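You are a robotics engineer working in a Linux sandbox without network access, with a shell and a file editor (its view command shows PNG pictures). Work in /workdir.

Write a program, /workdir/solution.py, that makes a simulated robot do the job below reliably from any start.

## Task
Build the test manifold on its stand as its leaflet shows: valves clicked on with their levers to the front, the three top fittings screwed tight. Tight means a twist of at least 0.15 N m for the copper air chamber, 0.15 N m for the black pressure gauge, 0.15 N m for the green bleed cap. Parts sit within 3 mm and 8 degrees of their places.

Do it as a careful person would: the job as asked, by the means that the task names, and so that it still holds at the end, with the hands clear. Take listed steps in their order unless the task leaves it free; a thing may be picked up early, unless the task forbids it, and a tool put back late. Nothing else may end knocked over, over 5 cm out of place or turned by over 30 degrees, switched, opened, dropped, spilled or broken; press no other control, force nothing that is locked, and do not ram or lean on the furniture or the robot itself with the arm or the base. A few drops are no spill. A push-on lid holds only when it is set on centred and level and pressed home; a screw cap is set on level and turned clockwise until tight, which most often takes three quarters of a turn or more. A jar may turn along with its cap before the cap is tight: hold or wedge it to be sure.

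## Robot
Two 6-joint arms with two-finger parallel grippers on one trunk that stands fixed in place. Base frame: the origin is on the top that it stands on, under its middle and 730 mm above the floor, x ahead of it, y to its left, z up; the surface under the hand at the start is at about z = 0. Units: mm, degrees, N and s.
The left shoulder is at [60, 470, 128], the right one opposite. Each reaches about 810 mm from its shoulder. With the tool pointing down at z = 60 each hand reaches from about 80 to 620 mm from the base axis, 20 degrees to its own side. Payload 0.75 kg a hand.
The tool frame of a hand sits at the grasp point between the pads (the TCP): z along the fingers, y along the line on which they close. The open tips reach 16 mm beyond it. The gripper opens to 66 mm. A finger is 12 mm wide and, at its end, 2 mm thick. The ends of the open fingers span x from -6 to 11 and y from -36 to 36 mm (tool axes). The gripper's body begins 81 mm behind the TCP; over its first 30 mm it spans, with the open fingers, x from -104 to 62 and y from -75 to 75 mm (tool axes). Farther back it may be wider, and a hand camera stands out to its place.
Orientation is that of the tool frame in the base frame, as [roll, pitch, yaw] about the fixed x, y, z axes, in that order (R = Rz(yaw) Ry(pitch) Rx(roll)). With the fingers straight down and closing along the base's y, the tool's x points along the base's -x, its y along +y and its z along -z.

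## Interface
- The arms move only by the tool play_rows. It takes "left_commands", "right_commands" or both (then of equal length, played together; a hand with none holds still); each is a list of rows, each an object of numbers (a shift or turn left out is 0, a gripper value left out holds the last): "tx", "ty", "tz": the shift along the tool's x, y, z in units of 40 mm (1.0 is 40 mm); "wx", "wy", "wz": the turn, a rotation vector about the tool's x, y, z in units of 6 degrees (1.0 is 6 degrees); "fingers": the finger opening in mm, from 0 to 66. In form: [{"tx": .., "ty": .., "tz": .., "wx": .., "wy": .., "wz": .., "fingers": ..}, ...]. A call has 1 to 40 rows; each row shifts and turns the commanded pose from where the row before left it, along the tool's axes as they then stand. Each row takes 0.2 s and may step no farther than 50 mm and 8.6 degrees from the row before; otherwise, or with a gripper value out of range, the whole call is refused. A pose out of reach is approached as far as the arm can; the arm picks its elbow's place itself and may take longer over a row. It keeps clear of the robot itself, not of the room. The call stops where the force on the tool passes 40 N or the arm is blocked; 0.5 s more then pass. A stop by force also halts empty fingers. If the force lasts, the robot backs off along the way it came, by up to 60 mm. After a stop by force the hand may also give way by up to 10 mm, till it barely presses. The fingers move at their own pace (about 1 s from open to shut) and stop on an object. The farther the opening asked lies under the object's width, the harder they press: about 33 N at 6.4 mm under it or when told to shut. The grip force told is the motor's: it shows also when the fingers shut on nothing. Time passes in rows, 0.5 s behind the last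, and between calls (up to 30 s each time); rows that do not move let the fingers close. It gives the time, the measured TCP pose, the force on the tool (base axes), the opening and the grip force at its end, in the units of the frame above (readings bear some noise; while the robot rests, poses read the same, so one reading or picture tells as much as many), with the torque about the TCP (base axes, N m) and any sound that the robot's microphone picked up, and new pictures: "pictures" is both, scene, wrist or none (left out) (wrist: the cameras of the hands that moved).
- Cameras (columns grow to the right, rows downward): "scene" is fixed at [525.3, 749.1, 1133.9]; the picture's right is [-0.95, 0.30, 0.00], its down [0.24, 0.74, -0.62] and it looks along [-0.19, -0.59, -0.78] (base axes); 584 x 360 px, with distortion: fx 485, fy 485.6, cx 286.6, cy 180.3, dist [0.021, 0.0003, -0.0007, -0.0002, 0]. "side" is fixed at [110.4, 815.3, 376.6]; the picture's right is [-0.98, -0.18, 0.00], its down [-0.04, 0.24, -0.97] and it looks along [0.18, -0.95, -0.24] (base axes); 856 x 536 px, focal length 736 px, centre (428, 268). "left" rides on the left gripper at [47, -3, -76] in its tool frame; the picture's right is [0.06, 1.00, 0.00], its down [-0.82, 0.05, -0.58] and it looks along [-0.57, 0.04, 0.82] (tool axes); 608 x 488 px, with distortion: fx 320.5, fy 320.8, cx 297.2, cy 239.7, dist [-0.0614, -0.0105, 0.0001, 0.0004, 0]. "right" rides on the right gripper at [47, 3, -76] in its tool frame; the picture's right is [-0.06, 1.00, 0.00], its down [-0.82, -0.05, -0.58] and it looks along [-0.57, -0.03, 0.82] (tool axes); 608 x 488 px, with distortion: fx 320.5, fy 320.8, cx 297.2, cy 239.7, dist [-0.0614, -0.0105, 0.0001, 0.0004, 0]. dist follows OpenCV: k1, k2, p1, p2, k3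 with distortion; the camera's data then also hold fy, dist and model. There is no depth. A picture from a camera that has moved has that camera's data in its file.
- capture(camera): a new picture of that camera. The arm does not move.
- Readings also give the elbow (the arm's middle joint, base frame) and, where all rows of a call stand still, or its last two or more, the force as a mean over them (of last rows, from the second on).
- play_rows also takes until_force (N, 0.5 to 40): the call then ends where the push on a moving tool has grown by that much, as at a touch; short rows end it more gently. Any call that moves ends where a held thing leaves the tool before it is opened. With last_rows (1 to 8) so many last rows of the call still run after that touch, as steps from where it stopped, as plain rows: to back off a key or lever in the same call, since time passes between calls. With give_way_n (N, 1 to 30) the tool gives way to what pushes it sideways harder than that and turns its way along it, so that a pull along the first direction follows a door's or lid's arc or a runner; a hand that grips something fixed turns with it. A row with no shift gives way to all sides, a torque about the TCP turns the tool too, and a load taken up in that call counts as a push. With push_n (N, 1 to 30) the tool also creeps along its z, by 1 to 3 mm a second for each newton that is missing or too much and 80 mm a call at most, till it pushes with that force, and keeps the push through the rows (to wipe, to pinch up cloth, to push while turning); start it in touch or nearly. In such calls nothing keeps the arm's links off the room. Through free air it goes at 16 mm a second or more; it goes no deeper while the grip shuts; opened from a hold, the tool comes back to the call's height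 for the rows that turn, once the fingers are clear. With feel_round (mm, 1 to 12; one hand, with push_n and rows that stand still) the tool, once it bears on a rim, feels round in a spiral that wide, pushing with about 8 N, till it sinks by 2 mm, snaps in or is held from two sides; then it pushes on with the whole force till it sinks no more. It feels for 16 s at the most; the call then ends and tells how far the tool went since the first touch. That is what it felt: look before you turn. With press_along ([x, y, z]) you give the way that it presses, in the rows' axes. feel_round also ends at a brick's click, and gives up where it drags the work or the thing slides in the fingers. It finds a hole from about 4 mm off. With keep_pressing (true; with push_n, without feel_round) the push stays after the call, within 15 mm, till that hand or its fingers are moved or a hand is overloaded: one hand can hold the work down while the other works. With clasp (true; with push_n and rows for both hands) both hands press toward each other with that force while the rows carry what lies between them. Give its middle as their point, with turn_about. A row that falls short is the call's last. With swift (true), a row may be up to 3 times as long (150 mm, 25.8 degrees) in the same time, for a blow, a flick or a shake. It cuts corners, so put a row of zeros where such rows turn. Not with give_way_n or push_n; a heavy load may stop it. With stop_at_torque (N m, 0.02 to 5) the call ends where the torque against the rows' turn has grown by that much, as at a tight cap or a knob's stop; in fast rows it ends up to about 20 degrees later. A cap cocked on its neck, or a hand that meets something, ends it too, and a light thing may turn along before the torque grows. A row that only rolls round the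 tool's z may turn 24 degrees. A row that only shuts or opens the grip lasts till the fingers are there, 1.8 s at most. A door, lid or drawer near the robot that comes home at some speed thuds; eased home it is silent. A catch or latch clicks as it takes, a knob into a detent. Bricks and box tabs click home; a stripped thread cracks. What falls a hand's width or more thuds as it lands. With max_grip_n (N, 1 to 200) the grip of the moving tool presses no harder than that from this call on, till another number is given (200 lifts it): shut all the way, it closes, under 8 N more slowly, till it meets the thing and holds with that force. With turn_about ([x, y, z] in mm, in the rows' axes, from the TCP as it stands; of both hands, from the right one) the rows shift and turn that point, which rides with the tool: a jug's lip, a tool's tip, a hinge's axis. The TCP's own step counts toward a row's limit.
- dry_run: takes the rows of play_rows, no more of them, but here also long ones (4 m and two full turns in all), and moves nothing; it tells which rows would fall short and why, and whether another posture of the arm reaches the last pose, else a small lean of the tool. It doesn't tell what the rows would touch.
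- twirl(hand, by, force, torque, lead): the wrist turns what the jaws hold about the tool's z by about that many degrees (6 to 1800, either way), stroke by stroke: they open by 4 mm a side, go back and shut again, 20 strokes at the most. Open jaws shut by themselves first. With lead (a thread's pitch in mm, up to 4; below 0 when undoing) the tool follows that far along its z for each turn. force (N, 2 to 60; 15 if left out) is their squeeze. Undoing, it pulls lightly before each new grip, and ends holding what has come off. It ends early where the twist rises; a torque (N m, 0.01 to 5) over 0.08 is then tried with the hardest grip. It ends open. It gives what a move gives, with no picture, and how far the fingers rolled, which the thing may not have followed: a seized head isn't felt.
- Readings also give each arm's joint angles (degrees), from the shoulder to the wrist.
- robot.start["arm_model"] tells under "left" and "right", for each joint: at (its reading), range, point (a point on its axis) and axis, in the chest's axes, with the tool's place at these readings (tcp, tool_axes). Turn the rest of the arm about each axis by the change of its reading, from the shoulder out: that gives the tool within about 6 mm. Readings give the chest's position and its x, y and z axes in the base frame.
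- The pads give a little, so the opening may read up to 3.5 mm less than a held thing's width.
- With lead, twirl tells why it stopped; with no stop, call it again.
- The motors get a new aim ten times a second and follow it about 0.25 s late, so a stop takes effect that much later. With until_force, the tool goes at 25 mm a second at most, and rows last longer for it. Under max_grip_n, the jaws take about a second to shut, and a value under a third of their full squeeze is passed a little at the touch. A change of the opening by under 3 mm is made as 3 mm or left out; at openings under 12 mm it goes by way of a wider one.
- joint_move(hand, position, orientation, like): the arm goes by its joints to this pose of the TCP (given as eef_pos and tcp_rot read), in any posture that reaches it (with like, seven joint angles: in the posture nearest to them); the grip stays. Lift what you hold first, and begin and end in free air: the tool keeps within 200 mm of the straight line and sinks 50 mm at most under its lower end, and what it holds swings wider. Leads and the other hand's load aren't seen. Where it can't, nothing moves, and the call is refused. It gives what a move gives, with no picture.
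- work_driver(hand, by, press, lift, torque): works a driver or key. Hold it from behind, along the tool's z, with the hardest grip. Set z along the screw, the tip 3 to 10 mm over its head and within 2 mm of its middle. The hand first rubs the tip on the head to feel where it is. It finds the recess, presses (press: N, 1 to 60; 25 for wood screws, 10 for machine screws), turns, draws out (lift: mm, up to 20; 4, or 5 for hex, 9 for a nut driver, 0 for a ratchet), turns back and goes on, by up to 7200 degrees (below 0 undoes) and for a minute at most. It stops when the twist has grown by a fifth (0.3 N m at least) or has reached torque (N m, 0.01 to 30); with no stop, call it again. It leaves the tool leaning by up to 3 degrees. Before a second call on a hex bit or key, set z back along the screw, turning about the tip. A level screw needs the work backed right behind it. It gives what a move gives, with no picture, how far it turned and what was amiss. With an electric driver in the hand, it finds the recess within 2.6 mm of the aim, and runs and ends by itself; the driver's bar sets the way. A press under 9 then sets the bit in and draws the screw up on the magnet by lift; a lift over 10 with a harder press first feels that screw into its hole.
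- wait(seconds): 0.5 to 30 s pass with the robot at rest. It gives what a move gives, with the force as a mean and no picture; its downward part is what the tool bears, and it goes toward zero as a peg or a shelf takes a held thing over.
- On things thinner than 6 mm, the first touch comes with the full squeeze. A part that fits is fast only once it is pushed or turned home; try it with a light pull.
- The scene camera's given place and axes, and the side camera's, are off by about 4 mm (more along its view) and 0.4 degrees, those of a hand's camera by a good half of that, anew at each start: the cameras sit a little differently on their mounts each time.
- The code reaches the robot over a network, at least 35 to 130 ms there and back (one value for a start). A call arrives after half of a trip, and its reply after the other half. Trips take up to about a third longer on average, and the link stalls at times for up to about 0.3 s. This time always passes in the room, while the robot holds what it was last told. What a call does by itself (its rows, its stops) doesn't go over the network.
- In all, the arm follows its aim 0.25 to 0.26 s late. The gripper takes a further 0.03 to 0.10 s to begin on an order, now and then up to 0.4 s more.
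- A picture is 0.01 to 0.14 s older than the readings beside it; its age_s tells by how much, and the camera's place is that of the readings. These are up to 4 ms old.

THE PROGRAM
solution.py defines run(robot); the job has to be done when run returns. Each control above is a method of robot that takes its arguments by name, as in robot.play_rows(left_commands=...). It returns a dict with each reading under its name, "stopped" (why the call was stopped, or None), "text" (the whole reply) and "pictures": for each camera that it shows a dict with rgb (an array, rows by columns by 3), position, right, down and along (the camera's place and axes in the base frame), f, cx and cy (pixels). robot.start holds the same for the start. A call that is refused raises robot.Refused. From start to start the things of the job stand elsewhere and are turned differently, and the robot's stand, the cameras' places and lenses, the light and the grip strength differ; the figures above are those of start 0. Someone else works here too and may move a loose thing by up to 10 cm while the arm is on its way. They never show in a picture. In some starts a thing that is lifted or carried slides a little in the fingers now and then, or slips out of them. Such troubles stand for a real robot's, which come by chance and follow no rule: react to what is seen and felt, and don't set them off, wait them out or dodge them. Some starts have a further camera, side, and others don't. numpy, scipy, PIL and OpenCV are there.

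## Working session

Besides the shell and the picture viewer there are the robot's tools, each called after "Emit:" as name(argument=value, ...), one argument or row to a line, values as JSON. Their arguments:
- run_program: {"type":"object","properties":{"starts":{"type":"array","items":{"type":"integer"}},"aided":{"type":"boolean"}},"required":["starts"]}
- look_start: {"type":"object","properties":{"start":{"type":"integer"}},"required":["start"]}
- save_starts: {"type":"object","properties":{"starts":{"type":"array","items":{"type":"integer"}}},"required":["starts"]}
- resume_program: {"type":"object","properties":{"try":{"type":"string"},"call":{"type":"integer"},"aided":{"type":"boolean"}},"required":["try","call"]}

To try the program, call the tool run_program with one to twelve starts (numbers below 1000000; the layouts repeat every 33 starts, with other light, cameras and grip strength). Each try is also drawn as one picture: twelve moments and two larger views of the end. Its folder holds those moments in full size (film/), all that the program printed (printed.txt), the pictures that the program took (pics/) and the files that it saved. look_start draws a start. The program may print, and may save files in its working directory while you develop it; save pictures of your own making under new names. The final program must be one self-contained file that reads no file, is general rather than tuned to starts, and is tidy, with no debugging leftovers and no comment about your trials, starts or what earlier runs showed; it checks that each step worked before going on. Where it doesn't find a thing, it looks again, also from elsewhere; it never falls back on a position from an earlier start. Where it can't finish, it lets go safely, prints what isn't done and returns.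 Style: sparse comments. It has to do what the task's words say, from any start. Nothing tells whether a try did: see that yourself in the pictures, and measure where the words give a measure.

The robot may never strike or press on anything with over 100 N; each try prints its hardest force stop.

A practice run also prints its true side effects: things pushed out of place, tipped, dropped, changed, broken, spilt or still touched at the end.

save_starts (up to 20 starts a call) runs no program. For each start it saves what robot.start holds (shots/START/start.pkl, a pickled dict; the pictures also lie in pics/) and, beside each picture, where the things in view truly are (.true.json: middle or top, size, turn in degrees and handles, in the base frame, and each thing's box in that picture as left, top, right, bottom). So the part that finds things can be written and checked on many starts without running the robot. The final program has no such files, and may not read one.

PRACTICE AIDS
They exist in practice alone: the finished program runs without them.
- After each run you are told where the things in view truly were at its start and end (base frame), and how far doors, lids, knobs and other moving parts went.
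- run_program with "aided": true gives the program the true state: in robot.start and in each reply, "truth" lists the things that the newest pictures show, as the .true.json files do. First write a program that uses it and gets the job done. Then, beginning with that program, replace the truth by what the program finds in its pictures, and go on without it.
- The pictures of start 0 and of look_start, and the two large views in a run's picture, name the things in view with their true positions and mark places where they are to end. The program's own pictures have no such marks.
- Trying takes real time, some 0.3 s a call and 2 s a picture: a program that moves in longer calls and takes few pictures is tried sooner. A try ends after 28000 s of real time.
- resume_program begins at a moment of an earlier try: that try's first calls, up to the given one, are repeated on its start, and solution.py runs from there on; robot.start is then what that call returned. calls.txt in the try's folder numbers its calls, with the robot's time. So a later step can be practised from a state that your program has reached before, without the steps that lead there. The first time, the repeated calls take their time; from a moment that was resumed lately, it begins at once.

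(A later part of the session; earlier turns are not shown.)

```bash
cd /workdir; cat src/a_geom.py src/b_shapes.py src/e_arm.py src/f_parts.py
```

```text
import contextlib
import itertools
import math

import cv2
import numpy as np
from scipy import ndimage
from scipy.spatial import ConvexHull
from scipy.spatial.transform import Rotation

EX, EY, EZ = np.eye(3)
EYE6 = np.eye(6)
DOWN = np.diag([-1.0, 1.0, -1.0])


def vec(*a):
    return np.array(a, float)


def norm(v):
    return float(np.linalg.norm(v))


def unit(v):
    v = np.asarray(v, float)
    return v / np.maximum(np.linalg.norm(v, axis=-1, keepdims=True), 1e-9)


def rotv(w):
    """Rotation matrix of a rotation vector in degrees."""
    return cv2.Rodrigues(np.radians(np.asarray(w, float)))[0]


def logr(R):
    return Rotation.from_matrix(R).as_rotvec(degrees=True)


def rx(a):
    c, s = math.cos(math.radians(a)), math.sin(math.radians(a))
    return np.array([[1, 0, 0], [0, c, -s], [0, s, c]])


def ry(a):
    c, s = math.cos(math.radians(a)), math.sin(math.radians(a))
    return np.array([[c, 0, s], [0, 1, 0], [-s, 0, c]])


def rz(a):
    c, s = math.cos(math.radians(a)), math.sin(math.radians(a))
    return np.array([[c, -s, 0], [s, c, 0], [0, 0, 1]])


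def frame(R=None, p=(0, 0, 0)):
    T = np.eye(4)
    if R is not None:
        T[:3, :3] = R
    T[:3, 3] = p
    return T


def inv(T):
    return frame(T[:3, :3].T, -T[:3, :3].T @ T[:3, 3])


def apply(T, X):
    return np.asarray(X, float) @ T[:3, :3].T + T[:3, 3]


def shifted(T, d):
    return frame(T[:3, :3], T[:3, 3] + d)


def turned(T, w, about):
    """T turned by the rotation vector w (base axes) about a point."""
    R = rotv(w)
    return frame(R, about - R @ about) @ T


def angle(a, b):
    return math.degrees(math.atan2(norm(np.cross(a, b)), float(np.dot(a, b))))


def swing(a, b):
    """The least rotation vector that takes direction a to b."""
    c = np.cross(a, b)
    if norm(c) < 1e-9:
        c = np.cross(a, EX if abs(unit(a)[0]) < 0.9 else EY)
    return unit(c) * angle(a, b)


def wrap(a, period=360.0):
    return (a + period / 2) % period - period / 2


def apart(A, B):
    return norm(A[:3, 3] - B[:3, 3]), norm(logr(A[:3, :3].T @ B[:3, :3]))


def between(A, B, s):
    R = A[:3, :3] @ rotv(s * logr(A[:3, :3].T @ B[:3, :3]))
    return frame(R, A[:3, 3] + s * (B[:3, 3] - A[:3, 3]))


# ---------------------------------------------------------------- kinematics

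SHOULDER = {'left': vec(60, 470, 128), 'right': vec(60, -470, 128)}
SENSE = {'left': vec(-1, 1, 1, -1, 1, -1), 'right': np.ones(6)}
UPPER, FOREARM, HAND = vec(59.5, 0, 300), 300.0, 199.8
Q_LOW, Q_HIGH = vec(-175, -104, 16, -175, -105, -175), vec(175, 70, 178, 175, 126, 175)


def chain(side, q):
    """The tool's frame, and each joint's axis and a point on it."""
    R1 = rz(q[0])
    R2 = R1 @ ry(q[1])
    R3 = R2 @ ry(q[2])
    R4 = R3 @ rz(q[3])
    R5 = R4 @ ry(q[4])
    base = SHOULDER[side]
    elbow = base + R2 @ UPPER
    wrist = elbow + FOREARM * R3[:, 2]
    axes = np.array([EZ, R1[:, 1], R1[:, 1], R3[:, 2], R4[:, 1], R5[:, 2]])
    points = np.array([base, base, elbow, wrist, wrist, wrist])
    return frame(R5 @ rz(q[5]), wrist + HAND * R5[:, 2]), axes, points


def forward(side, q):
    return chain(side, q)[0]


def jacobian(side, q):
    """Shift (mm) and turn (rad) of the tool per radian of each joint."""
    T, axes, points = chain(side, q)
    return np.vstack([np.cross(axes, T[:3, 3] - points).T, axes.T])


def inverse(side, T, near=None):
    """Joint angles for a pose, or None. Without near, the wrist is bent downward."""
    R = T[:3, :3]
    w = T[:3, 3] - HAND * R[:, 2] - SHOULDER[side]
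    r, upper = math.hypot(w[0], w[1]), math.hypot(UPPER[0], UPPER[2])
    c = (r * r + w[2] ** 2 - upper ** 2 - FOREARM ** 2) / (2 * upper * FOREARM)
    if abs(c) > 1:
        return None
    bend, offset = math.acos(c), math.atan2(UPPER[0], UPPER[2])
    lean = math.atan2(r, w[2]) - math.atan2(FOREARM * math.sin(bend), upper + FOREARM * c)
    q = [math.degrees(a) for a in (math.atan2(w[1], w[0]), lean - offset, bend + offset)]
    M = (rz(q[0]) @ ry(q[1] + q[2])).T @ R
    wrist = np.degrees([math.atan2(M[1, 2], M[0, 2]), math.acos(min(1.0, max(-1.0, M[2, 2]))),
                        math.atan2(M[2, 1], -M[2, 0])])
    if near is not None:
        flipped = vec(wrap(wrist[0] + 180), -wrist[1], wrap(wrist[2] + 180))
        if np.abs(wrap(flipped - near[3:])).sum() < np.abs(wrap(wrist - near[3:])).sum():
            wrist = flipped
    return np.concatenate([q, wrist])


def slack(q):
    """Degrees left to the nearest joint limit."""
    return -1.0 if q is None else float(min((q - Q_LOW).min(), (Q_HIGH - q).min()))

# ---------------------------------------------------------------- shapes

WOOD, BRASS, COPPER, RED, YELLOW, BLUE, GREEN, DARK, WHITE, STEEL = range(10)
HOLE, OPEN, HIDDEN = 10, 11, 12


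def corners(x, y, z):
    return np.array(list(itertools.product(x, y, z)), float)


def skin(points, step):
    """Points spread over the faces of a convex hull."""
    found = []
    for a, b, c in points[ConvexHull(points).simplices]:
        n = int(1.5 * max(norm(b - a), norm(c - a), norm(c - b)) / step) + 1
        i, j = np.triu_indices(n + 1)
        found.append(a + np.outer(i / n, b - a) + np.outer(1 - j / n, c - a))
    X = np.vstack([points] + found)
    return X[np.unique(np.floor(X / step), axis=0, return_index=True)[1]]


class Shape:
    """A union of cone frustums and convex blocks, which can be ray-cast and outlined."""

    def __init__(self):
        self.rounds, self.blocks = [], []

    def lathe(self, profile, paint, at=(0, 0, 0), axis=EZ):
        group = len(self.rounds)
        for k, ((z0, r0), (z1, r1)) in enumerate(zip(profile, profile[1:])):
            self.rounds.append((np.add(at, z0 * axis), axis, z1 - z0, r0, r1, paint, group,
                                k == 0, k == len(profile) - 2))
        return self

    def rod(self, z0, z1, r, paint, at=(0, 0, 0), axis=EZ):
        return self.lathe([(z0, r), (z1, r)], paint, at, axis)

    def disc(self, z, r, paint, at=(0, 0, 0), axis=EZ):
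        return self.rod(z - 0.03, z + 0.03, r, paint, at, axis)

    def block(self, points, paint):
        self.blocks.append((np.asarray(points, float), paint))
        return self

    def done(self):
        cols = [np.array(c) for c in zip(*self.rounds)] if self.rounds else [np.zeros(0)] * 7
        self.at, self.axis, self.h, self.r0, self.r1, self.paint, self.group = cols[:7]
        self.planes, self.pieces, rims = [], [], []
        for at, axis, h, r0, r1, paint, _, first, last in self.rounds:
            u = unit(np.cross(axis, EX if abs(axis[0]) < 0.9 else EY))
            ends = []
            for z, r, sharp in ((0, r0, first and h > 0.1), (h, r1, last)):
                a = np.linspace(0, 2 * np.pi, 16 if r < 6.9 else 28 if r < 19 else 48, endpoint=False)
                out = np.outer(np.cos(a), u) + np.outer(np.sin(a), np.cross(axis, u))
                ends.append(at + z * axis + r * out[::2])
                if h > 0.1 or sharp:
                    rims.append((at + z * axis + r * out, np.cross(axis, out) * r * a[1]))
            self.pieces.append(np.concatenate(ends))
        for points, paint in self.blocks:
            hull = ConvexHull(points)
            eq = hull.equations
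            self.planes.append((eq[np.unique(eq.round(3), axis=0, return_index=True)[1]], paint))
            self.pieces.append(points)
            edges = {tuple(sorted(np.delete(tri, k))) for i, tri in enumerate(hull.simplices)
                     for k, j in enumerate(hull.neighbors[i]) if eq[i, :3] @ eq[j, :3] < 0.9999}
            for i, j in sorted(edges):
                n = min(40, max(2, int(norm(points[j] - points[i]) / 3 + 0.37)))
                step = (points[j] - points[i]) / n
                rims.append((points[i] + np.outer(np.arange(n) + 0.5, step), np.tile(step, (n, 1))))
        self.rim_points = np.concatenate([r[0] for r in rims])
        self.rim_steps = np.concatenate([r[1] for r in rims])
        self.cloud = np.concatenate(self.pieces)
        self.middle = (self.cloud.min(0) + self.cloud.max(0)) / 2
        self.radius = np.linalg.norm(self.cloud - self.middle, axis=1).max() + 1
        counts = np.where(self.h > 1, np.maximum(1, (self.h / 3 + 0.37).astype(int)), 0)
        self.flank = np.repeat(np.arange(len(counts)), counts)
        self.flank_count = counts[self.flank]
        self.flank_at = np.concatenate([(np.arange(n) + 0.5) / n for n in counts if n] or [[]])
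        return self

    def distance(self, X):
        """How far each point lies outside; never too high."""
        best = np.full(len(X), np.inf)
        if self.rounds:
            z = X @ self.axis.T - (self.at * self.axis).sum(1)
            far = (X * X).sum(1)[:, None] - 2 * X @ self.at.T + (self.at * self.at).sum(1)
            out = np.sqrt(np.maximum(far - z * z, 0)) - np.maximum(self.r0, self.r1)
            over = np.maximum(-z, z - self.h)
            best = np.where((out > 0) & (over > 0), np.hypot(out, over), np.maximum(out, over)).min(1)
        for planes, _ in self.planes:
            best = np.minimum(best, (X @ planes[:, :3].T + planes[:, 3]).max(1))
        return best

    def outline(self, eye):
        """Points on all edges and on the round flanks' silhouettes, with their spacing vectors."""
        if not len(self.flank):
            return self.rim_points, self.rim_steps
        d = eye - self.at
        along = (d * self.axis).sum(1)
        across = d - along[:, None] * self.axis
        u = unit(across)
        far = np.maximum(np.linalg.norm(across, axis=1), 1e-6)
        c = np.clip((self.r0 + (self.r1 - self.r0) * along / self.h) / far, -1, 1)[:, None]
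        points, steps, k = [self.rim_points], [self.rim_steps], self.flank
        for sign in (-1, 1):
            out = c * u + sign * np.sqrt(1 - c * c) * np.cross(self.axis, u)
            run = self.h[:, None] * self.axis + (self.r1 - self.r0)[:, None] * out
            points.append((self.at + self.r0[:, None] * out)[k] + self.flank_at[:, None] * run[k])
            steps.append(run[k] / self.flank_count[:, None])
        return np.concatenate(points), np.concatenate(steps)

    def cast(self, eye, rays):
        """Range, paint and face number of what each unit ray meets first."""
        n = len(rays)
        best, paint, face = np.full(n, np.inf), np.full(n, OPEN), np.full(n, -1)
        with np.errstate(divide='ignore', invalid='ignore'):
            if self.rounds:
                d = eye - self.at
                oz, dz, k = (d * self.axis).sum(1), rays @ self.axis.T, (self.r1 - self.r0) / self.h
                r = self.r0 + k * oz
                a = 1 - dz * dz
                b = rays @ d.T - oz * dz
                c = (d * d).sum(1) - oz * oz
                A, B = a - (k * dz) ** 2, b - r * k * dz
                side = (-B - np.sqrt(B * B - A * (c - r * r))) / A
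                z = oz + side * dz
                side = np.where((z >= 0) & (z <= self.h) & (side > 0), side, np.inf)
                end = (np.where(oz < 0, 0, self.h) - oz) / dz
                inside = a * end * end + 2 * b * end + c <= np.where(oz < 0, self.r0, self.r1) ** 2
                end = np.where(inside & (end > 0) & ((oz < 0) | (oz > self.h)), end, np.inf)
                both = np.hstack([side, end])
                first = both.argmin(1)
                best = both[np.arange(n), first]
                met = np.isfinite(best)
                paint[met] = np.tile(self.paint, 2)[first[met]]
                face[met] = np.r_[self.group, self.group + 50][first[met]]
            for k, (planes, colour) in enumerate(self.planes):
                rate = rays @ planes[:, :3].T
                t = -(planes[:, :3] @ eye + planes[:, 3]) / rate
                enter = np.where(rate < 0, t, -np.inf)
                t0 = enter.max(1)
                met = (t0 > 0) & (t0 <= np.where(rate > 0, t, np.inf).min(1)) & (t0 < best)
                best[met], paint[met], face[met] = t0[met], colour, 100 + 30 * k + enter.argmax(1)[met]
        return best, paint, face



def solid(blocks):
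    shape = Shape()
    for points in blocks:
        shape.block(points, HIDDEN)
    return shape.done()


def clearance(solids, X, radii=0.0, limit=30.0):
    """The least gap between balls (..., n, 3) and (shape, pose) pairs, up to a limit."""
    flat = X.reshape(-1, 3)
    radii = np.broadcast_to(radii, X.shape[:-1]).ravel()
    gaps = np.full(len(flat), limit)
    low, high, squares = flat.min(0), flat.max(0), (flat * flat).sum(1)
    for shape, T in solids:
        middle = apply(T, shape.middle)
        if norm(middle - np.clip(middle, low, high)) < shape.radius + limit + 45:
            i = np.flatnonzero(squares - 2 * flat @ middle + middle @ middle < (shape.radius + limit + radii) ** 2)
            if len(i):
                gaps[i] = np.minimum(gaps[i], shape.distance((flat[i] - T[:3, 3]) @ T[:3, :3]) - radii[i])
    return gaps.reshape(X.shape[:-1]).min(-1)

# ---------------------------------------------------------------- arms

FRICTION = vec(0.25, 0.45, 0.38, 0.1, 0.08, 0.25)
STIFFNESS = vec(1.25, 4.5, 4.5, 0.88, 1.15, 0.42)
DROOP = vec(0, 0.161, 0.133, 1.0, 0.25, 3.3)
ROW_KEYS = 'tx', 'ty', 'tz', 'wx', 'wy', 'wz'


class Trouble(Exception):
    """A step did not go as planned."""


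class Cramped(Trouble):
    """No grasp does what is needed."""


def sag(side, q):
    """How far each joint's aim has to lie from it to carry the arm's weight."""
    T, axes, points = chain(side, q)
    links = ((0.8, (points[1] + points[2]) / 2, 2), (0.7, (points[2] + points[3]) / 2, 4),
             (0.8, apply(T, (-10, 0, -110)), 6))
    torque = np.zeros(6)
    for mass, middle, joints in links:
        torque[:joints] += (np.cross(middle - points, 0.00981 * mass * EZ) * axes).sum(1)[:joints]
    return torque * DROOP


class Arm:
    """One arm: its readings, its estimated errors and the aim that its motors have."""

    def __init__(self, robot, side):
        self.robot, self.side = robot, side
        self.offsets, self.base = np.zeros(6), np.zeros(3)
        self.mount, self.wobble = np.eye(4), np.zeros(6)
        self.read(robot.start)
        self.lag, self.friction, self.mate = np.zeros(6), FRICTION, None
        self.stopped, self.sounds = None, ''
        self.aim = self.q + sag(side, self.q)

    def read(self, reply):
        side = self.side
        R = Rotation.from_euler('xyz', reply[side + '_tcp_rot'], degrees=True).as_matrix()
        told = np.delete(reply[side + '_joint angles'], 2) * SENSE[side]
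        q = inverse(side, frame(R, reply[side + '_eef_pos']), told)
        self.q = told if q is None or np.abs(q - told).max() > 1 else q
        self.gap, self.grip = reply[side + '_finger_gap'], reply[side + '_finger_force']
        self.force = np.array(reply.get(side + '_mean force', reply[side + '_ft_force']), float)
        self.torque = np.array(reply[side + '_ft_torque'], float)

    def pose_at(self, q):
        T = shifted(forward(self.side, q + self.offsets), self.base)
        return frame(rotv(self.wobble[3:]) @ T[:3, :3], T[:3, 3] + self.wobble[:3])

    @property
    def pose(self):
        return self.pose_at(self.q)

    def joints_for(self, T, spare=0):
        """The readings at which the tool truly has this pose, or None."""
        T = frame(rotv(-self.wobble[3:]) @ T[:3, :3], T[:3, 3] - self.wobble[:3] - self.base)
        q = inverse(self.side, T)
        return None if q is None or slack(q - self.offsets) < spare else q - self.offsets

    def line(self, A, B, spare=0):
        """Joint angles along the straight way between two poses, or None."""
        far, turn = apart(A, B)
        path = [self.joints_for(between(A, B, s), spare) for s in np.linspace(0, 1, 2 + int(far / 14 + turn / 8))]
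        return None if any(q is None for q in path) or np.abs(np.diff(path, axis=0)).max() > 40 else path

    def strain(self, q, force, point, torque=(0, 0, 0)):
        """How far the aim has to lie from q for the hand to press on a point with this force and torque."""
        _, axes, points = chain(self.side, q + self.offsets)
        moment = np.cross(point - self.base - points, force) / 1000 + torque
        return (moment * axes).sum(1) / STIFFNESS

    def rows_to(self, aims, step):
        rows, last = [], self.aim
        for aim in aims:
            n = 1
            while True:
                poses = [forward(self.side, last + (aim - last) * s) for s in np.linspace(0, 1, n + 1)]
                steps = [inv(a) @ b for a, b in zip(poses, poses[1:])]
                values = [np.r_[D[:3, 3] / 40, logr(D[:3, :3]) / 6] for D in steps]
                excess = max(max(norm(v[:3]) * 40 / step, norm(v[3:]) * 6 / 8.3) for v in values)
                excess = max(excess, np.abs(aim - last).max() / n / 12)
                if excess <= 1:
                    break
                n = max(n + 1, int(n * excess))
            rows += [dict(zip(ROW_KEYS, map(float, v))) for v in values]
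            last = aim
        return rows

    def send(self, aims, step=45, fingers=None, picture=False, **options):
        """Plays the aims; sets .stopped if the robot did not go through with them."""
        rows = self.rows_to(aims, step)
        if fingers is not None:
            rows[0]['fingers'] = float(np.clip(fingers, 0, 66))
        for k in range(0, len(rows), 40):
            shown = 'wrist' if picture and k + 40 >= len(rows) else 'none'
            reply = self.robot.play_rows(**{self.side + '_commands': rows[k:k + 40]}, pictures=shown, **options)
            self.take(reply)
            if self.stopped:
                return reply
        self.aim = aims[-1]
        return reply

    def take(self, reply):
        self.read(reply)
        self.mate.read(reply)
        self.stopped = reply['stopped'] or 'out of reach' in reply['text']
        self.sounds += ''.join(line for line in reply['text'].splitlines() if 'heard' in line)
        trace('reply', self.side, reply)
        if self.stopped:
            self.anchor()

    def anchor(self):
        """Takes the arm to hang freely from its aim."""
        self.lag = np.zeros(6)
        self.aim = self.q + sag(self.side, self.q)

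    def aims_for(self, path):
        """Aims that make up for the arm's weight and friction along a path."""
        aims, last = [], self.q
        for q in path:
            self.lag = self.lag + (self.friction * np.sign(q - last) - self.lag) * np.minimum(1, np.abs(q - last) / 0.12)
            aims.append(q + sag(self.side, q) + self.lag)
            last = q
        return aims

    def play(self, path, free=True, **options):
        """Takes the joints through the path and then eases the aim, so that they don't creep on."""
        way, aims = path[-1] - self.q, self.aims_for(path)
        telling = np.sign(self.lag) * (np.abs(way) > 0.2) * (np.abs(way).max() < 8)
        reply = self.send(aims + [aims[-1]] * 2 + [aims[-1] - self.lag], **options)
        self.lag = np.zeros(6)
        if free:
            self.friction = np.clip(self.friction + 0.1 * telling * np.clip(path[-1] - self.q, -0.4, 0.4), 0, 2 * FRICTION)
            trace('rest', self.side, way, path[-1] - self.q)
            self.anchor()
        return reply

    def fingers(self, opening, **options):
        return self.send([self.aim] * 2, fingers=opening, **options)

    def wait_for_fingers(self):
        for _ in range(6):
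            before = self.gap
            self.send([self.aim] * 4)
            if abs(self.gap - before) < 0.7:
                break

    def ease(self):
        """Takes all push off the tool."""
        self.send([self.q + sag(self.side, self.q)] * 3, step=8)
        self.anchor()

# ---------------------------------------------------------------- parts

PITCH = 80.0
VALVES = 'red', 'yellow', 'blue'
FITTINGS = 'cap', 'gauge', 'chamber'


def sphere_points(n):
    k = np.arange(n) + 0.5
    z, a = 1 - 2 * k / n, k * math.pi * (3 - math.sqrt(5))
    return np.stack([np.sqrt(1 - z * z) * np.cos(a), np.sqrt(1 - z * z) * np.sin(a), z], 1)


def turns(n, period=360):
    return np.arange(n) * period / n


class Kind:
    """What a sort of thing looks like from all sides, and the ways in which it can lie."""

    VIEWS = sphere_points(90)

    def __init__(self, shape, keys, rests, dots=80, twins=(rx(0), rx(180))):
        self.shape, self.keys = shape.done(), keys
        self.rests, self.twins = np.array(rests), np.array([frame(R) for R in twins])
        stencils = [self.stencil(view, dots) for view in self.VIEWS]
        self.points, self.paints, self.areas = (np.array(a) for a in zip(*stencils))
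        self.inner = dots
        self.skin = np.vstack([skin(piece, 8) for piece in shape.pieces if np.ptp(piece, axis=0).min() > 0.1])

    def stencil(self, view, dots):
        shape = self.shape
        u = unit(np.cross(view, EZ))
        axes = np.array([u, np.cross(view, u)])
        flat = (shape.cloud - shape.middle) @ axes.T
        step = math.sqrt(np.prod(np.ptp(flat, axis=0)) / (5 * dots))
        grid = np.stack(np.meshgrid(*(np.arange(a - 3 * step, b + 3 * step, step)
                                      for a, b in zip(flat.min(0), flat.max(0)))), -1)
        eye = shape.middle + 600 * view
        rays = unit(grid.reshape(-1, 2) @ axes - 600 * view)
        far, paint, _ = shape.cast(eye, rays)
        air = ~np.isfinite(far).reshape(grid.shape[:2])
        gap, nearest = ndimage.distance_transform_edt(air, return_indices=True)
        nearest = np.ravel_multi_index(nearest, air.shape).ravel()
        inner, ring = np.flatnonzero(~air), np.flatnonzero((gap > 1.2) & (gap < 2.5))
        i = np.concatenate([a[(np.arange(n) * 0.618034 % 1 * len(a)).astype(int)]
                            for a, n in ((inner, dots), (ring, dots // 2))])
        return eye + rays[i] * far[nearest[i], None], paint[nearest[i]] + air.ravel()[i] * (HIDDEN + 1), \
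            len(inner) * step ** 2

    def evidence(self, photo, poses):
        """For each pose: the area of well-painted surface less that of ill-painted, and the area in view."""
        M = (inv(photo.pose) @ poses).astype(np.float32)
        score, seen = np.zeros((2, len(M)))
        uv = photo.to_pixels(M[:, :3, 3])
        margin = -self.shape.radius * photo.f[0] / np.maximum(M[:, 2:3, 3], 30) / 2
        i = np.flatnonzero((M[:, 2, 3] > 20) & photo.within(uv, margin))
        R, t = M[i, :3, :3], M[i, :3, 3]
        k = ((-np.einsum('nij,ni->nj', R, t) - self.shape.middle) @ self.VIEWS.T).argmax(1)
        cells = photo.cells_at(self.points[k].astype(np.float32) @ R.transpose(0, 2, 1) + t[:, None])
        weight = self.areas[k] * np.clip(350 / np.maximum(t[:, 2], 1), 0, 1) ** 2 / self.inner
        score[i] = EVIDENCE[cells, self.paints[k]].sum(1) * weight
        seen[i] = (cells[:, :self.inner] != BLANK).sum(1) * weight
        return score, seen


def rests(upright, lying, spins=1, yaws=16):
    poses = [frame(rz(a) @ rx(flip), (0, 0, upright)) for flip in (0, 180) for a in turns(1 if spins == 1 else 12)]
    return poses + [frame(rz(a) @ ry(90) @ rz(b), (0, 0, lying)) for a in turns(yaws) for b in turns(spins)]


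def valve_kind(paint):
    shape = Shape().rod(-35, -15.2, 13.3, BRASS).rod(15.2, 35, 13.3, BRASS)
    shape.lathe([(-15.2, 13.3), (-10.4, 15.9), (5.9, 15.9), (15.2, 13.3)], paint)
    shape.block(corners((21.5, 28.7), (-6.5, 6.5), (-8.1, 26.4)), paint).rod(15, 21.5, 3, HOLE, axis=EX)
    twins = [rz(a) @ rx(b) for a in turns(16) for b in (0, 180)]
    return Kind(shape.disc(35, 9.2, HOLE).disc(-35, 9.2, HOLE), [paint], rests(35, 15, 8), 160, twins)


def stand_kind():
    shape = Shape().block(corners((-38.8, 38.8), (-109.8, 109.8), (0, 12)), STEEL)
    for y, paint in ((PITCH, RED), (0, YELLOW), (-PITCH, BLUE)):
        shape.block([rz(a) @ (14, 0, z) + y * EY for a in turns(6) for z in (11.9, 29.6)], BRASS)
        shape.rod(29.6, 48.8, 7.5, COPPER, y * EY).disc(12.1, 6.9, paint, (-28.3, y, 0))
    for k in (1, -1):
        shape.block(corners((-11.1, 11.1), (k * 109.8, k * 131.7), (0, 4.8)), STEEL)
        shape.rod(4.8, 6.4, 4.8, WHITE, k * 122.1 * EY)
    return Kind(shape, [STEEL], [np.eye(4)], 300)


def header_kind():
    shape = Shape().rod(-99.6, 99.6, 12.6, BRASS, (0, 0, 2), EX)
    for x in (-PITCH, 0, PITCH):
        shape.rod(-32, 2, 13.1, BRASS, x * EX).rod(2, 20.3, 10.3, BRASS, x * EX).rod(20.3, 32, 5.1, BRASS, x * EX)
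        shape.disc(-32, 8.5, HOLE, x * EX)
    poses = [frame(rz(a) @ rx(b), (0, 0, z)) for a in turns(18, 180) for b, z in ((0, 32), (90, 13), (-90, 13))]
    return Kind(shape, [BRASS], poses, 200, [rx(a) for a in turns(8)])


def oval(a, b, z0, z1):
    return [(a * math.cos(t), b * math.sin(t), z) for t in np.radians(turns(20)) for z in (z0, z1)]


def make_kinds():
    held = Shape().block(oval(17, 15.5, -27, 27), DARK).block(oval(9.2, 8.4, -27.1, 27.1), HOLE)
    pipe = Shape().rod(-50, 50, 7.6, COPPER).disc(50, 6.7, HOLE).disc(-50, 6.7, HOLE)
    sleeve = Shape().rod(-27, 27, 16.8, DARK).disc(27, 9.2, HOLE).disc(-27, 9.2, HOLE)
    chamber = Shape().rod(-38.5, -24.5, 11, BRASS).disc(-38.5, 6.5, HOLE)
    chamber.lathe([(-24.5, 11.1), (-16, 13.1), (29, 13.1), (34.5, 10.3), (38.8, 3.5)], COPPER)
    gauge = Shape().rod(-19, -1.2, 11.2, BRASS).rod(-1.2, 19, 24.7, DARK).disc(19.1, 22.1, WHITE).disc(-19, 6.5, HOLE)
    cap = Shape().rod(-14, 1, 11.1, BRASS).lathe([(1, 15), (12, 15.1), (14, 14.2)], GREEN).disc(-14, 6.5, HOLE)
    return {
        'stand': stand_kind(), 'header': header_kind(),
        'red': valve_kind(RED), 'yellow': valve_kind(YELLOW), 'blue': valve_kind(BLUE),
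        'pipe': Kind(pipe, [COPPER], rests(50, 8)[1:14]), 'sleeve': Kind(sleeve, [DARK], rests(27, 16)[1:10]),
        'held sleeve': Kind(held, [DARK], rests(27, 16)),
        'chamber': Kind(chamber, [COPPER], rests(38.5, 13.5, yaws=24), 120),
        'gauge': Kind(gauge, [WHITE, DARK], rests(19, 22), 120),
        'cap': Kind(cap, [GREEN], rests(14, 14)),
    }


CUPS = [(3, 40), (59, 40), (115, 40)]
# each board: where to seek it, its pegs' height, its pegs, its cups
BOARDS = [((230, 470, 20, 270), 30, [(-121, 40), (-56, 40), (-96, -42), (28, -42), (103, -42)], CUPS),
          ((230, 470, -500, -260), 21, [(-80, 41), (0, 41), (79, 41), (-89.5, -40), (4.5, -40), (98.5, -40)], [])]


def board_shape(height, pegs, cups):
    shape = Shape().block(corners((-145, 145), (-75, 75), (0, 12)), WOOD)
    for x, y in pegs:
        shape.rod(12, height, 7, WOOD, (x, y, 0))
    for x, y in cups:
        shape.rod(12, 29, 13, WOOD, (x, y, 0))
    return shape.done()


FINGER = np.array([[8.4, 0, 16.1], [8.4, 2.2, 16.1], [-1.5, 0, 16.3], [-1.5, 2.2, 16.3],
                   [18.5, 4, -33], [17.5, 22.4, -30], [-24.4, 6.3, -47], [-24, 22, -40]])


def finger_shape(k, paint):
    grown = FINGER + (FINGER - FINGER.mean(0)) * vec(0.1, 0.1, 0.03) * (paint == HIDDEN)
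    shape = Shape().block(grown * (1, k, 1), paint).rod(3, 26, 15, HIDDEN, (20, 0, -53), k * EY)
    return shape.block(corners((-25, 24), (3 * k, 26 * k), (-75, -46)), HIDDEN).done()


HAND_BLOCKS = [((-25, 22), (-75, 75), (-93, -70)), ((-28, 22), (-30, 30), (-130, -90)),
               ((-104, -28), (-26, 26), (-128, -85)), ((22, 62), (-22, 22), (-93, -70))]


def hand_shape():
    shape = Shape().rod(-230, -130, 36, HIDDEN)
    for block in HAND_BLOCKS:
        shape.block(corners(*block), HIDDEN)
    return shape.done()


FINGER_SCREENS = {k: finger_shape(k, HIDDEN) for k in (1, -1)}
HAND_SCREEN = hand_shape()
```

```bash
cd /workdir; cat src/c_paint.py src/d_photo.py src/g_fit.py src/g_map.py
```

```text
# ---------------------------------------------------------------- paints

WOOD_TONE = vec(0.19, -0.32, 4.5)
TONE_LOW, TONE_STEP, TONE_CELLS = vec(-1.2, -1.7, -2.5), vec(0.025, 0.03, 0.25), (104, 96, 16)
# paint, share, mean and spread of (log r/g, log b/g, log g) against the bare top, and the r-b correlation
TONES = [
    (WOOD, 7.0, 0.0, -0.01, -0.05, 0.035, 0.045, 0.35, -0.4),
    (WOOD, 0.7, 0.05, -0.07, -0.7, 0.04, 0.07, 0.4, -0.4),
    (BRASS, 1.0, 0.06, -0.48, 0.0, 0.04, 0.09, 0.35, -0.4),
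    (BRASS, 0.35, 0.15, -0.65, -0.6, 0.07, 0.2, 0.35, -0.6),
    (BRASS, 0.15, -0.01, -0.29, 0.6, 0.055, 0.1, 0.35, -0.7),
    (COPPER, 0.55, 0.34, -0.25, -0.3, 0.05, 0.07, 0.35, -0.5),
    (COPPER, 0.35, 0.46, -0.46, -0.7, 0.055, 0.12, 0.35, -0.5),
    (COPPER, 0.1, 0.18, -0.08, 0.3, 0.12, 0.08, 0.36, -0.8),
    (RED, 1.0, 0.92, 0.13, -0.75, 0.15, 0.08, 0.4, -0.5),
    (YELLOW, 1.0, 0.0, -0.95, 0.4, 0.035, 0.22, 0.35, -0.4),
    (BLUE, 1.0, -0.7, 0.78, -0.25, 0.12, 0.07, 0.4, -0.65),
    (GREEN, 1.0, -0.76, -0.17, -0.05, 0.11, 0.07, 0.4, 0.5),
    (DARK, 1.6, -0.17, 0.29, -0.75, 0.035, 0.045, 0.35, -0.2),
    (DARK, 0.4, -0.11, 0.21, -1.2, 0.055, 0.07, 0.4, -0.4),
    (WHITE, 1.5, -0.16, 0.24, 0.6, 0.04, 0.045, 0.3, -0.2),
    (STEEL, 1.5, -0.255, 0.335, -0.4, 0.033, 0.04, 0.3, -0.2),
]


def tone(rgb):
    g = np.log(rgb + 4)
    return np.stack([g[..., 0] - g[..., 1], g[..., 2] - g[..., 1], g[..., 1]], -1)


def tone_cell(t):
    i = np.clip((t - TONE_LOW) / TONE_STEP, 0, np.subtract(TONE_CELLS, 1)).astype(np.int32)
    return (i[..., 0] * TONE_CELLS[1] + i[..., 1]) * TONE_CELLS[2] + i[..., 2]


def wood_tone(rgb, known=None):
    """The tone of the bare top in a picture. Once a camera's hue is known, only the brightness is sought."""
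    t = tone(rgb[::6, ::6]).reshape(-1, 3)
    first = mode = WOOD_TONE if known is None else known
    for width in (0.1, 0.07, 0.05, 0.04) if known is None else (0.03, 0.03):
        w = np.exp(-0.5 * (((t - mode) / [width, 1.3 * width, 0.6]) ** 2).sum(1))
        mode = (w @ t + 30 * first) / (w.sum() + 30)
        if known is not None:
            mode[:2] = known[:2]
    return mode


def paint_odds():
    t = TONE_LOW + (np.indices(TONE_CELLS).reshape(3, -1).T + 0.5) * TONE_STEP
    odds = np.zeros((len(t), HIDDEN + 1), np.float32)
    for paint, share, *row in TONES:
        d, rho = (t - row[:3]) / row[3:6], row[6]
        m = (d[:, 0] ** 2 - 2 * rho * d[:, 0] * d[:, 1] + d[:, 1] ** 2) / (1 - rho * rho) + d[:, 2] ** 2
        odds[:, paint] += share * (1 + m / 8) ** -5.5 / (np.prod(row[3:6]) * math.sqrt(1 - rho * rho))
    return odds / (odds.sum(1, keepdims=True) + 0.02)


def paint_evidence():
    """For each tone cell: how well it goes with a paint, then how badly with the air beside that paint."""
    shares = np.bincount([row[0] for row in TONES], [row[1] for row in TONES], HIDDEN + 1)
    inside = np.clip(np.log((ODDS + 1e-4) * shares.sum() / np.maximum(shares, 1e-3)) / 2, -1, 1) * (shares > 0)
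    return np.pad(np.hstack([inside, -ODDS]), ((0, 1), (0, 0))).astype(np.float32)


ODDS = paint_odds()
EVIDENCE, BLANK = paint_evidence(), len(ODDS)

# ---------------------------------------------------------------- pictures

class Photo:
    """A picture with its lens, its camera's pose and the paint odds of its pixels."""

    def __init__(self, shot, pose=None, level=None):
        soft = cv2.GaussianBlur(np.asarray(shot['rgb'], np.float32), (0, 0), 0.7)
        self.soft = (soft * 256).astype(np.uint16)
        self.size = vec(*soft.shape[1::-1])
        self.f = vec(shot['f'], shot.get('fy', shot['f']))
        self.centre = vec(shot['cx'], shot['cy'])
        self.dist = np.asarray(shot.get('dist', np.zeros(5)), float)
        axes = np.linalg.svd(np.array([shot['right'], shot['down'], shot['along']], float).T)
        self.told = frame(axes[0] @ axes[2], shot['position'])
        self.pose = self.told if pose is None else pose
        self.wood = wood_tone(soft, level)
        self.map = self.cells(cv2.resize(soft, None, fx=0.5, fy=0.5, interpolation=cv2.INTER_AREA))
        self.screens = []

    def to_pixels(self, P):
        xy = P[..., :2] / np.maximum(P[..., 2:], 1.0)
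        r2 = np.minimum((xy * xy).sum(-1, keepdims=True), 2.5)
        return xy * (1 + self.dist[0] * r2 + self.dist[1] * r2 * r2) * self.f + self.centre

    def project(self, X):
        return self.to_pixels(apply(inv(self.pose), X))

    def to_rays(self, uv):
        bent = (np.asarray(uv, float) - self.centre) / self.f
        xy = bent
        for _ in range(7):
            r2 = np.minimum((xy * xy).sum(-1, keepdims=True), 2.5)
            xy = bent / (1 + self.dist[0] * r2 + self.dist[1] * r2 * r2)
        return unit(np.concatenate([xy, np.ones_like(xy[..., :1])], -1))

    def within(self, uv, margin=2):
        return ((uv > margin) & (uv < self.size - 1 - margin)).all(-1)

    def colours(self, uv):
        uv = uv.astype(np.float32)
        return cv2.remap(self.soft, uv[..., 0], uv[..., 1], cv2.INTER_LINEAR, borderMode=cv2.BORDER_REPLICATE) / 256

    def cells(self, rgb):
        return tone_cell(tone(rgb) - self.wood)

    def cells_at(self, P, cells=None):
        """The tone cells at points given in camera axes; BLANK where nothing is to be seen."""
        uv = self.to_pixels(P)
        i = np.clip((uv + 0.5) / 2, 0, self.size / 2 - 1).astype(np.int32)
        found = (self.left if cells is None else cells)[i[..., 1], i[..., 0]]
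        return np.where(self.within(uv, 0) & (P[..., 2] > 25), found, BLANK)

    def blank_out(self, shape, T, cells):
        """Hides what a shape covers from later searches."""
        M = inv(self.pose) @ T
        for piece in shape.pieces:
            P = apply(M, piece)
            if (P[:, 2] > 5).sum() > 2:
                hull = cv2.convexHull(np.clip(self.to_pixels(P[P[:, 2] > 5]) / 2, -2000, 2000).astype(np.int32))
                cv2.fillConvexPoly(cells, hull, BLANK)

    def cast(self, scene, rays):
        """As Shape.cast, over (shape, pose) pairs and in camera axes; also gives the pair's index."""
        n = len(rays)
        best, paint, face, owner = np.full(n, np.inf), np.full(n, OPEN), np.full(n, -1), np.full(n, -1)
        for k, (shape, T) in enumerate(scene):
            view = inv(T) @ self.pose
            to = apply(inv(view), shape.middle)
            near = np.flatnonzero((rays @ to) * np.abs(rays @ to) > to @ to - shape.radius ** 2) \
                if norm(to) > shape.radius else np.arange(n)
            if len(near):
                t, p, f = shape.cast(view[:3, 3], rays[near] @ view[:3, :3].T)
                met = t < best[near]
                i = near[met]
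                best[i], paint[i], face[i], owner[i] = t[met], p[met], f[met] + 1000 * k, k
        return best, paint, face, owner

    def contour(self, scene, k):
        """The visible edge points of scene[k], with their normals and the paints on both sides."""
        shape, T = scene[k]
        M = inv(self.pose) @ T
        X, steps = shape.outline(inv(M)[:3, 3])
        P = apply(M, X)
        uv = self.to_pixels(P)
        run = self.to_pixels(P + 0.01 * steps @ M[:3, :3].T) - uv
        i = np.flatnonzero((P[:, 2] > 25) & self.within(uv, 3) & (np.abs(run).sum(1) > 0.002))
        far = np.linalg.norm(P[i], axis=1)
        i = i[self.cast(scene, P[i] / far[:, None])[0] > far - 0.4]
        normal = unit(run[i])[:, ::-1] * [1, -1]
        reach, paint, face, owner = (a.reshape(2, -1) for a in self.cast(
            scene, self.to_rays(np.concatenate([uv[i] - 0.9 * normal, uv[i] + 0.9 * normal]))))
        behind = reach > np.linalg.norm(P[i], axis=1) + 3
        paint = np.where((paint == HIDDEN) & behind, OPEN, paint)
        own = (owner == k).any(0) & (face[0] != face[1]) & (paint != HIDDEN).all(0)
        i = i[own]
        return {'index': i, 'X': X[i], 'uv': uv[i], 'normal': normal[own], 'paint': paint[:, own],
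                'weight': np.minimum(1.0, np.linalg.norm(run[i], axis=1) * 100 / 4)}

    def match(self, c, reach):
        """Finds each contour point's edge along its normal: adds 'offset' (pixels) and 'trust'."""
        n, half = len(c['uv']), int(reach) + 4
        if not n:
            return dict(c, offset=np.zeros(0), trust=np.zeros(0))
        t, rows = np.arange(-half, half + 1), np.arange(n)
        line = c['uv'][:, None] + t[None, :, None] * c['normal'][:, None]
        along = 0.8 * c['normal'][:, None, ::-1] * [1, -1]
        rgb = (self.colours(line + along) + self.colours(line - along)) / 2
        cell = self.cells(rgb)
        pa, pb = (ODDS[cell, p[:, None]] for p in c['paint'])
        pa, pb = (np.where(p[:, None] == OPEN, 1 - y, x) for p, x, y in zip(c['paint'], (pa, pb), (pb, pa)))

        def mean3(x, start):
            return sum(x[:, start + j:len(t) - 7 + start + j] for j in range(3)) / 3

        step = np.maximum(mean3(pa, 0) + mean3(pa, 1) - 2 * mean3(pa, 4), 0) / 2 * 0.5 \
            + np.maximum(mean3(pb, 4) + mean3(pb, 5) - 2 * mean3(pb, 1), 0) / 2 * 0.5
        flat = np.log(rgb + 12)
        slope = np.diff(flat, axis=1)
        grey = slope.mean(2, keepdims=True)
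        sharp = np.sqrt((grey[..., 0] ** 2 + 4 * ((slope - grey) ** 2).sum(2)))[:, 3:-3]
        plain = (c['paint'][0] == c['paint'][1]) | (c['paint'] == HOLE).any(0)
        step = np.where(plain[:, None], 0.35, step)
        mid = t[3:-4] + 0.5
        score = step * sharp / (sharp + 0.1) * np.exp(-0.35 * (mid / reach) ** 2)
        best = score.argmax(1) + 3
        jump = rgb[rows, best + 3] + rgb[rows, best + 2] - rgb[rows, best - 1] - rgb[rows, best - 2]
        rate = (np.diff(rgb, axis=1) * unit(jump)[:, None]).sum(2)
        peak = best - 1 + np.stack([rate[rows, best + j] for j in (-1, 0, 1)]).argmax(0)
        low, top, high = (rate[rows, peak + j] for j in (-1, 0, 1))
        fine = np.clip(0.5 * (high - low) / np.maximum(2 * top - low - high, 1e-3), -0.5, 0.5)
        trust = np.clip((score.max(1) - 0.1) / 0.3, 0, 1) * np.where(plain, 1.0 * (reach < 4.5), 1.0)
        return dict(c, offset=t[peak] + 0.5 + fine, trust=trust, plain=plain)

    def gradient(self, X, normal):
        """Pixels moved along each normal per mm that the points X move."""
        P = apply(inv(self.pose), X)
        uv = self.to_pixels(P)
        g = [((self.to_pixels(P + 0.05 * e) - uv) * normal).sum(1) / 0.05 for e in np.eye(3)]
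        return np.stack(g, 1) @ self.pose[:3, :3].T, uv


# ---------------------------------------------------------------- fitting shapes to pictures

RNG = np.random.default_rng(1)


def moved(T, twist):
    """T shifted, and turned about its own origin, by one twist or by each of many."""
    twist = np.asarray(twist, float)
    out = np.tile(T, twist.shape[:-1] + (1, 1))
    out[..., :3, :3] = Rotation.from_rotvec(twist[..., 3:], degrees=True).as_matrix() @ T[:3, :3]
    out[..., :3, 3] += twist[..., :3]
    return out


def twist_from(A, B):
    return np.r_[B[:3, 3] - A[:3, 3], logr(B[:3, :3] @ A[:3, :3].T)]


def spread(*sigmas):
    return np.diag(np.repeat(np.square(sigmas, dtype=float), 6 // len(sigmas)))


def draws(cov, n):
    return RNG.standard_normal((n, 6)) @ np.linalg.cholesky(cov + 1e-6 * np.eye(6)).T


def evidence(kind, photos, poses):
    return sum(np.array(kind.evidence(photo, poses)) for photo in photos)


def polish(kind, photos, T, cov, scales=(1, 0.7, 0.5, 0.35, 0.25)):
    """Moves a pose at random towards the best match of paints."""
    for scale in scales:
        twists = np.vstack([np.zeros(6), draws(cov * scale ** 2, 90)])
        best = np.argsort(-evidence(kind, photos, moved(T, twists))[0])
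        options = moved(T, [twists[best[0]], twists[best[:4]].mean(0), twists[best[:12]].mean(0)])
        scores = evidence(kind, photos, options)[0]
        T = options[scores.argmax()]
    return T, scores.max()


class Fit:
    """A shape's pose fitted to the edges in pictures, and how sharply and how well they fix it."""

    def __init__(self, shape, photos, start, mean, cov, reaches, others=()):
        prior, T = np.linalg.inv(cov + 1e-4 * np.eye(6)), start
        for reach in reaches:
            self.info, self.pull, self.agreed, self.points = np.zeros((6, 6)), np.zeros(6), 0.0, 0.0
            for photo in photos:
                self.add(photo, [(shape, T)] + photo.screens + list(others), reach)
            step = np.linalg.solve(self.info + prior, self.pull + prior @ twist_from(T, mean))
            T, self.pull = moved(T, step), self.pull - self.info @ step
        self.pose, self.share = T, self.agreed / max(self.points, 1.0)
        error = twist_from(mean, T)
        self.surprise = math.sqrt(error @ prior @ error)

    def worth(self):
        return self.agreed * self.share / (1 + self.surprise / 40)

    def add(self, photo, scene, reach):
        T = scene[0][1]
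        c = photo.match(photo.contour(scene, 0), reach)
        if len(c['X']) < 3:
            return
        X = apply(T, c['X'])
        G = photo.gradient(X, c['normal'])[0]
        J = np.hstack([G, np.radians(np.cross(X - T[:3, 3], G))])
        grain = np.maximum(0.8, 0.35 * np.linalg.norm(G, axis=1))
        scale = np.maximum(grain, reach / 2.5)
        w = c['weight'] * c['trust'] * np.where(c['plain'], 0.3, 1) / (1 + (c['offset'] / scale) ** 2) ** 2 / scale ** 2
        self.info += J.T @ (J * w[:, None])
        self.pull += J.T @ (w * c['offset'])
        counted = c['weight'] * np.where(c['plain'], 0.4 * (c['paint'] == HOLE).any(0), 1)
        self.agreed += counted @ ((np.abs(c['offset']) < 1.6 * grain) & (c['trust'] > 0.3))
        self.points += counted.sum()


def seeds(kind, photos, places, count):
    """The places at which the kind's own paints show best."""
    total, seen = np.zeros((2, len(places)))
    around = sphere_points(12) * np.ptp(kind.shape.cloud, axis=0).min() * 0.42
    for photo in photos:
        cells = photo.cells_at(apply(inv(photo.pose), places[:, None] + around))
        total += np.maximum(EVIDENCE[cells[..., None], kind.keys].max(2), 0).mean(1)
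        seen += (cells != BLANK).mean(1)
    score = total / (seen + 1)
    best = np.argsort(-score)[:40 * count]
    best = best[score[best] > 0.1]
    boxes = np.floor(places[best, :2] / 50).astype(int) @ (1000, 1)
    rank = np.array([(boxes[:k] == box).sum() for k, box in enumerate(boxes)])
    return places[best[np.argsort(rank, kind='stable')[:count]]] if len(best) else places[:0]


def candidates(kind, photos, ground, count=6):
    """Poses in which a kind may rest on or just over the given ground points, the best first."""
    scored = []
    for height in np.unique(kind.rests[:, 2, 3]):
        ways = kind.rests[kind.rests[:, 2, 3] == height]
        places = seeds(kind, photos, ground + height * EZ, min(400, 6000 // len(ways)))
        poses = np.repeat(ways, len(places), 0)
        poses[:, :3, 3] = np.tile(places, (len(ways), 1))
        scored += list(zip(evidence(kind, photos, poses)[0], poses)) if len(poses) else []
    chosen = []
    for score, T in sorted(scored, key=lambda pair: -pair[0])[:1500]:
        beside = [U for U in chosen if norm(U[:2, 3] - T[:2, 3]) < 22]
        if score > 0 and len(chosen) < count and len(beside) < 3 and all(apart(T, U)[1] > 60 for U in beside):
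            chosen.append(T)
    cov = spread(3.5, 3.5, 3.5, *[min(12, 400 / kind.shape.radius)] * 3)
    return sorted((polish(kind, photos, T, cov) for T in chosen), key=lambda pair: -pair[1])


def find_board(photos, region, height, pegs, cups):
    """The pose of a peg board, from its pegs' light tops and the pipes in its cups."""
    x, y = np.arange(region[0] - 150, region[1] + 150, 2.0), np.arange(region[2] - 150, region[3] + 150, 2.0)
    flat = np.stack(np.meshgrid(x, y, [0]), -1)[:, :, 0]
    tops, copper, seen = np.zeros((3,) + flat.shape[:2])
    for photo in photos:
        P, Q = (apply(inv(photo.pose), flat + z * EZ) for z in (height, 70))
        cells = photo.cells_at(P)
        grey = np.log(photo.colours(photo.to_pixels(P))[..., 1] + 4)
        near = (cells != BLANK) * (P[..., 2] < 450) * (EVIDENCE[cells, WOOD] > -0.7)
        light = cv2.GaussianBlur(grey, (0, 0), 1.2) - cv2.medianBlur((grey * 40).astype(np.uint8), 15) / 40
        tops, seen = tops + near * np.clip(light / 0.3, -1, 1), seen + near
        copper += np.maximum(EVIDENCE[photo.cells_at(Q), COPPER], 0)
    maps = [cv2.GaussianBlur(m, (0, 0), 1.2) for m in (tops / (seen + 0.7), copper / (copper.max() + 1))]
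    best = (0, None)
    for yaw in np.arange(-40, 41):
        total = sum(np.roll(m, -np.rint((rz(yaw)[:2, :2] @ spot)[::-1] / 2).astype(int), (0, 1))
                    for m, spots in zip(maps, (pegs, cups)) for spot in spots)[75:-75, 75:-75]
        j, i = np.unravel_index(total.argmax(), total.shape)
        if total[j, i] > best[0]:
            best = total[j, i], frame(rz(yaw), flat[j + 75, i + 75])
    trace('board', best[0], None)
    return best[1] if best[0] > 1.2 else None

# ---------------------------------------------------------------- the table

CELL = 8.0
GRID = np.stack(np.meshgrid(np.arange(-40, 800, CELL), np.arange(-700, 600, CELL), [0], indexing='ij'), -1)[:, :, 0]
LEVELS = np.arange(6, 90, CELL)
ARM_BASE = Shape().rod(0, 40, 102, HIDDEN).rod(40, 135, 78, HIDDEN).done()
FIXTURES = [(Shape().rod(0, 30, 58, HIDDEN).rod(30, 1200, 45, HIDDEN).done(), frame(None, (-20, 0, 0)))] + [
    (ARM_BASE, frame(None, p * (1, 1, 0))) for p in SHOULDER.values()]
LEAFLET = solid([[(x, y, z) for x, z in ((-4, 0), (-4, 6), (186, 270), (215, 270), (215, 0)) for y in (-214, 214)]])


def carve(photos):
    """Which levels over each cell hide the wood from all sides, and how often the cell is seen."""
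    X = (GRID[:, :, None] + np.outer(LEVELS, EZ)).astype(np.float32)
    seen, wood = np.zeros((2,) + X.shape[:3])
    for photo in photos:
        cells = photo.cells_at(apply(inv(photo.pose), X), photo.map)
        seen += cells != BLANK
        wood += EVIDENCE[cells, WOOD] > 0.1
    return (wood < 0.5 + 0.25 * seen) & (seen > 0), seen[..., 0]


def find_leaflet(photos):
    """The pose of the leaflet's foot, from the white that it shows over the table."""
    white, seen = np.zeros((2,) + GRID.shape[:2], np.float32)
    for photo in photos:
        cells = photo.cells_at(apply(inv(photo.pose), GRID), photo.map)
        white, seen = white + np.maximum(EVIDENCE[cells, WHITE], 0), seen + (cells != BLANK)
    white = np.minimum(1, 2 * white / (seen + 0.3)).astype(np.float32)
    best = (0.4, None)
    around = np.stack(np.meshgrid(*[np.arange(-32, 33) * CELL] * 2, [0], indexing='ij'), -1)[:, :, 0]
    for yaw in range(-30, 31, 2):
        x, y = np.moveaxis(around @ rz(yaw), -1, 0)[:2]
        sheet = np.clip(x / CELL + 0.5, 0, 1) * (x < 60) * (np.abs(y) < 210)
        border = (x > -30) * (x < 60) * (np.abs(y) < 240) - sheet
        match = cv2.filter2D(white, -1, sheet / sheet.sum() - border / border.sum(), borderType=cv2.BORDER_CONSTANT)
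        match[(GRID[..., 0] < 350) | (np.abs(GRID[..., 1]) > 400)] = 0
        if match.max() > best[0]:
            best = match.max(), frame(rz(yaw), GRID.reshape(-1, 3)[match.argmax()])
    trace('leaflet', *best)
    return best[1]


def cells_near(solids, margin, heights=(5, 20, 40)):
    return clearance(solids, GRID[:, :, None] + np.outer(heights, EZ), limit=margin + 1.0) < margin


def patches(mask):
    labels, count = ndimage.label(mask)
    return [labels == k + 1 for k in range(count)]


def ground_of(mask):
    """Points at the heights on which a part may rest."""
    return np.vstack([GRID[mask], GRID[mask] + 12 * EZ])


class Relief:
    """Other things on the table, as a field of distances."""

    middle, radius = vec(380, -50, 0), 800.0

    def __init__(self, heights):
        filled = heights[..., None] > np.arange(-CELL, 180, CELL) * (heights[..., None] > 0)
        filled[0, 0, 0] = True
        self.field = ndimage.distance_transform_edt(~filled, CELL)[..., 1:] - CELL

    def distance(self, X):
        return ndimage.map_coordinates(self.field, (X - GRID[0, 0]).T / CELL, order=1, mode='nearest')


class Table:
    """A map of the table top: where parts can lie, and what else stands there."""

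    def __init__(self, photos, stand):
        filled, seen = carve(photos)
        filled[..., :2] = filled[..., :3].any(2, keepdims=True)
        self.heights = filled.cumprod(2).sum(2) * CELL
        leaflet = find_leaflet(photos)
        self.fixtures = FIXTURES + ([] if leaflet is None else [(LEAFLET, leaflet)])
        self.on_stand = cells_near([(stand.kind.shape, stand.pose)], 16)
        bulky = ndimage.binary_opening((self.heights > 0) & ~self.on_stand, np.ones((9, 9)))
        beyond = cells_near(self.fixtures, 4)
        for patch in patches(bulky):
            beyond |= patch * (patch[[0, -1]].any() or patch[:, [0, -1]].any())
        self.heights[ndimage.binary_dilation(beyond, np.ones((5, 5)))] = 0
        self.open = ~bulky & ~beyond
        self.sure = self.open & (seen > 1)
        self.solids = self.fixtures

    def account_for(self, solids):
        """Takes what is known off the map; the rest is kept clear of."""
        self.heights[cells_near(solids, 26, (5, 20, 40, 70))] = 0
        self.heights[~ndimage.binary_opening(self.heights > 0, np.ones((2, 2)))] = 0
        self.solids = self.fixtures + [(Relief(self.heights), np.eye(4))]

    def unexplained(self):
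        """The middles of the small patches that no known thing accounts for."""
        return [GRID[patch].mean(0) for patch in patches(self.heights > 0) if patch.sum() < 90]
```

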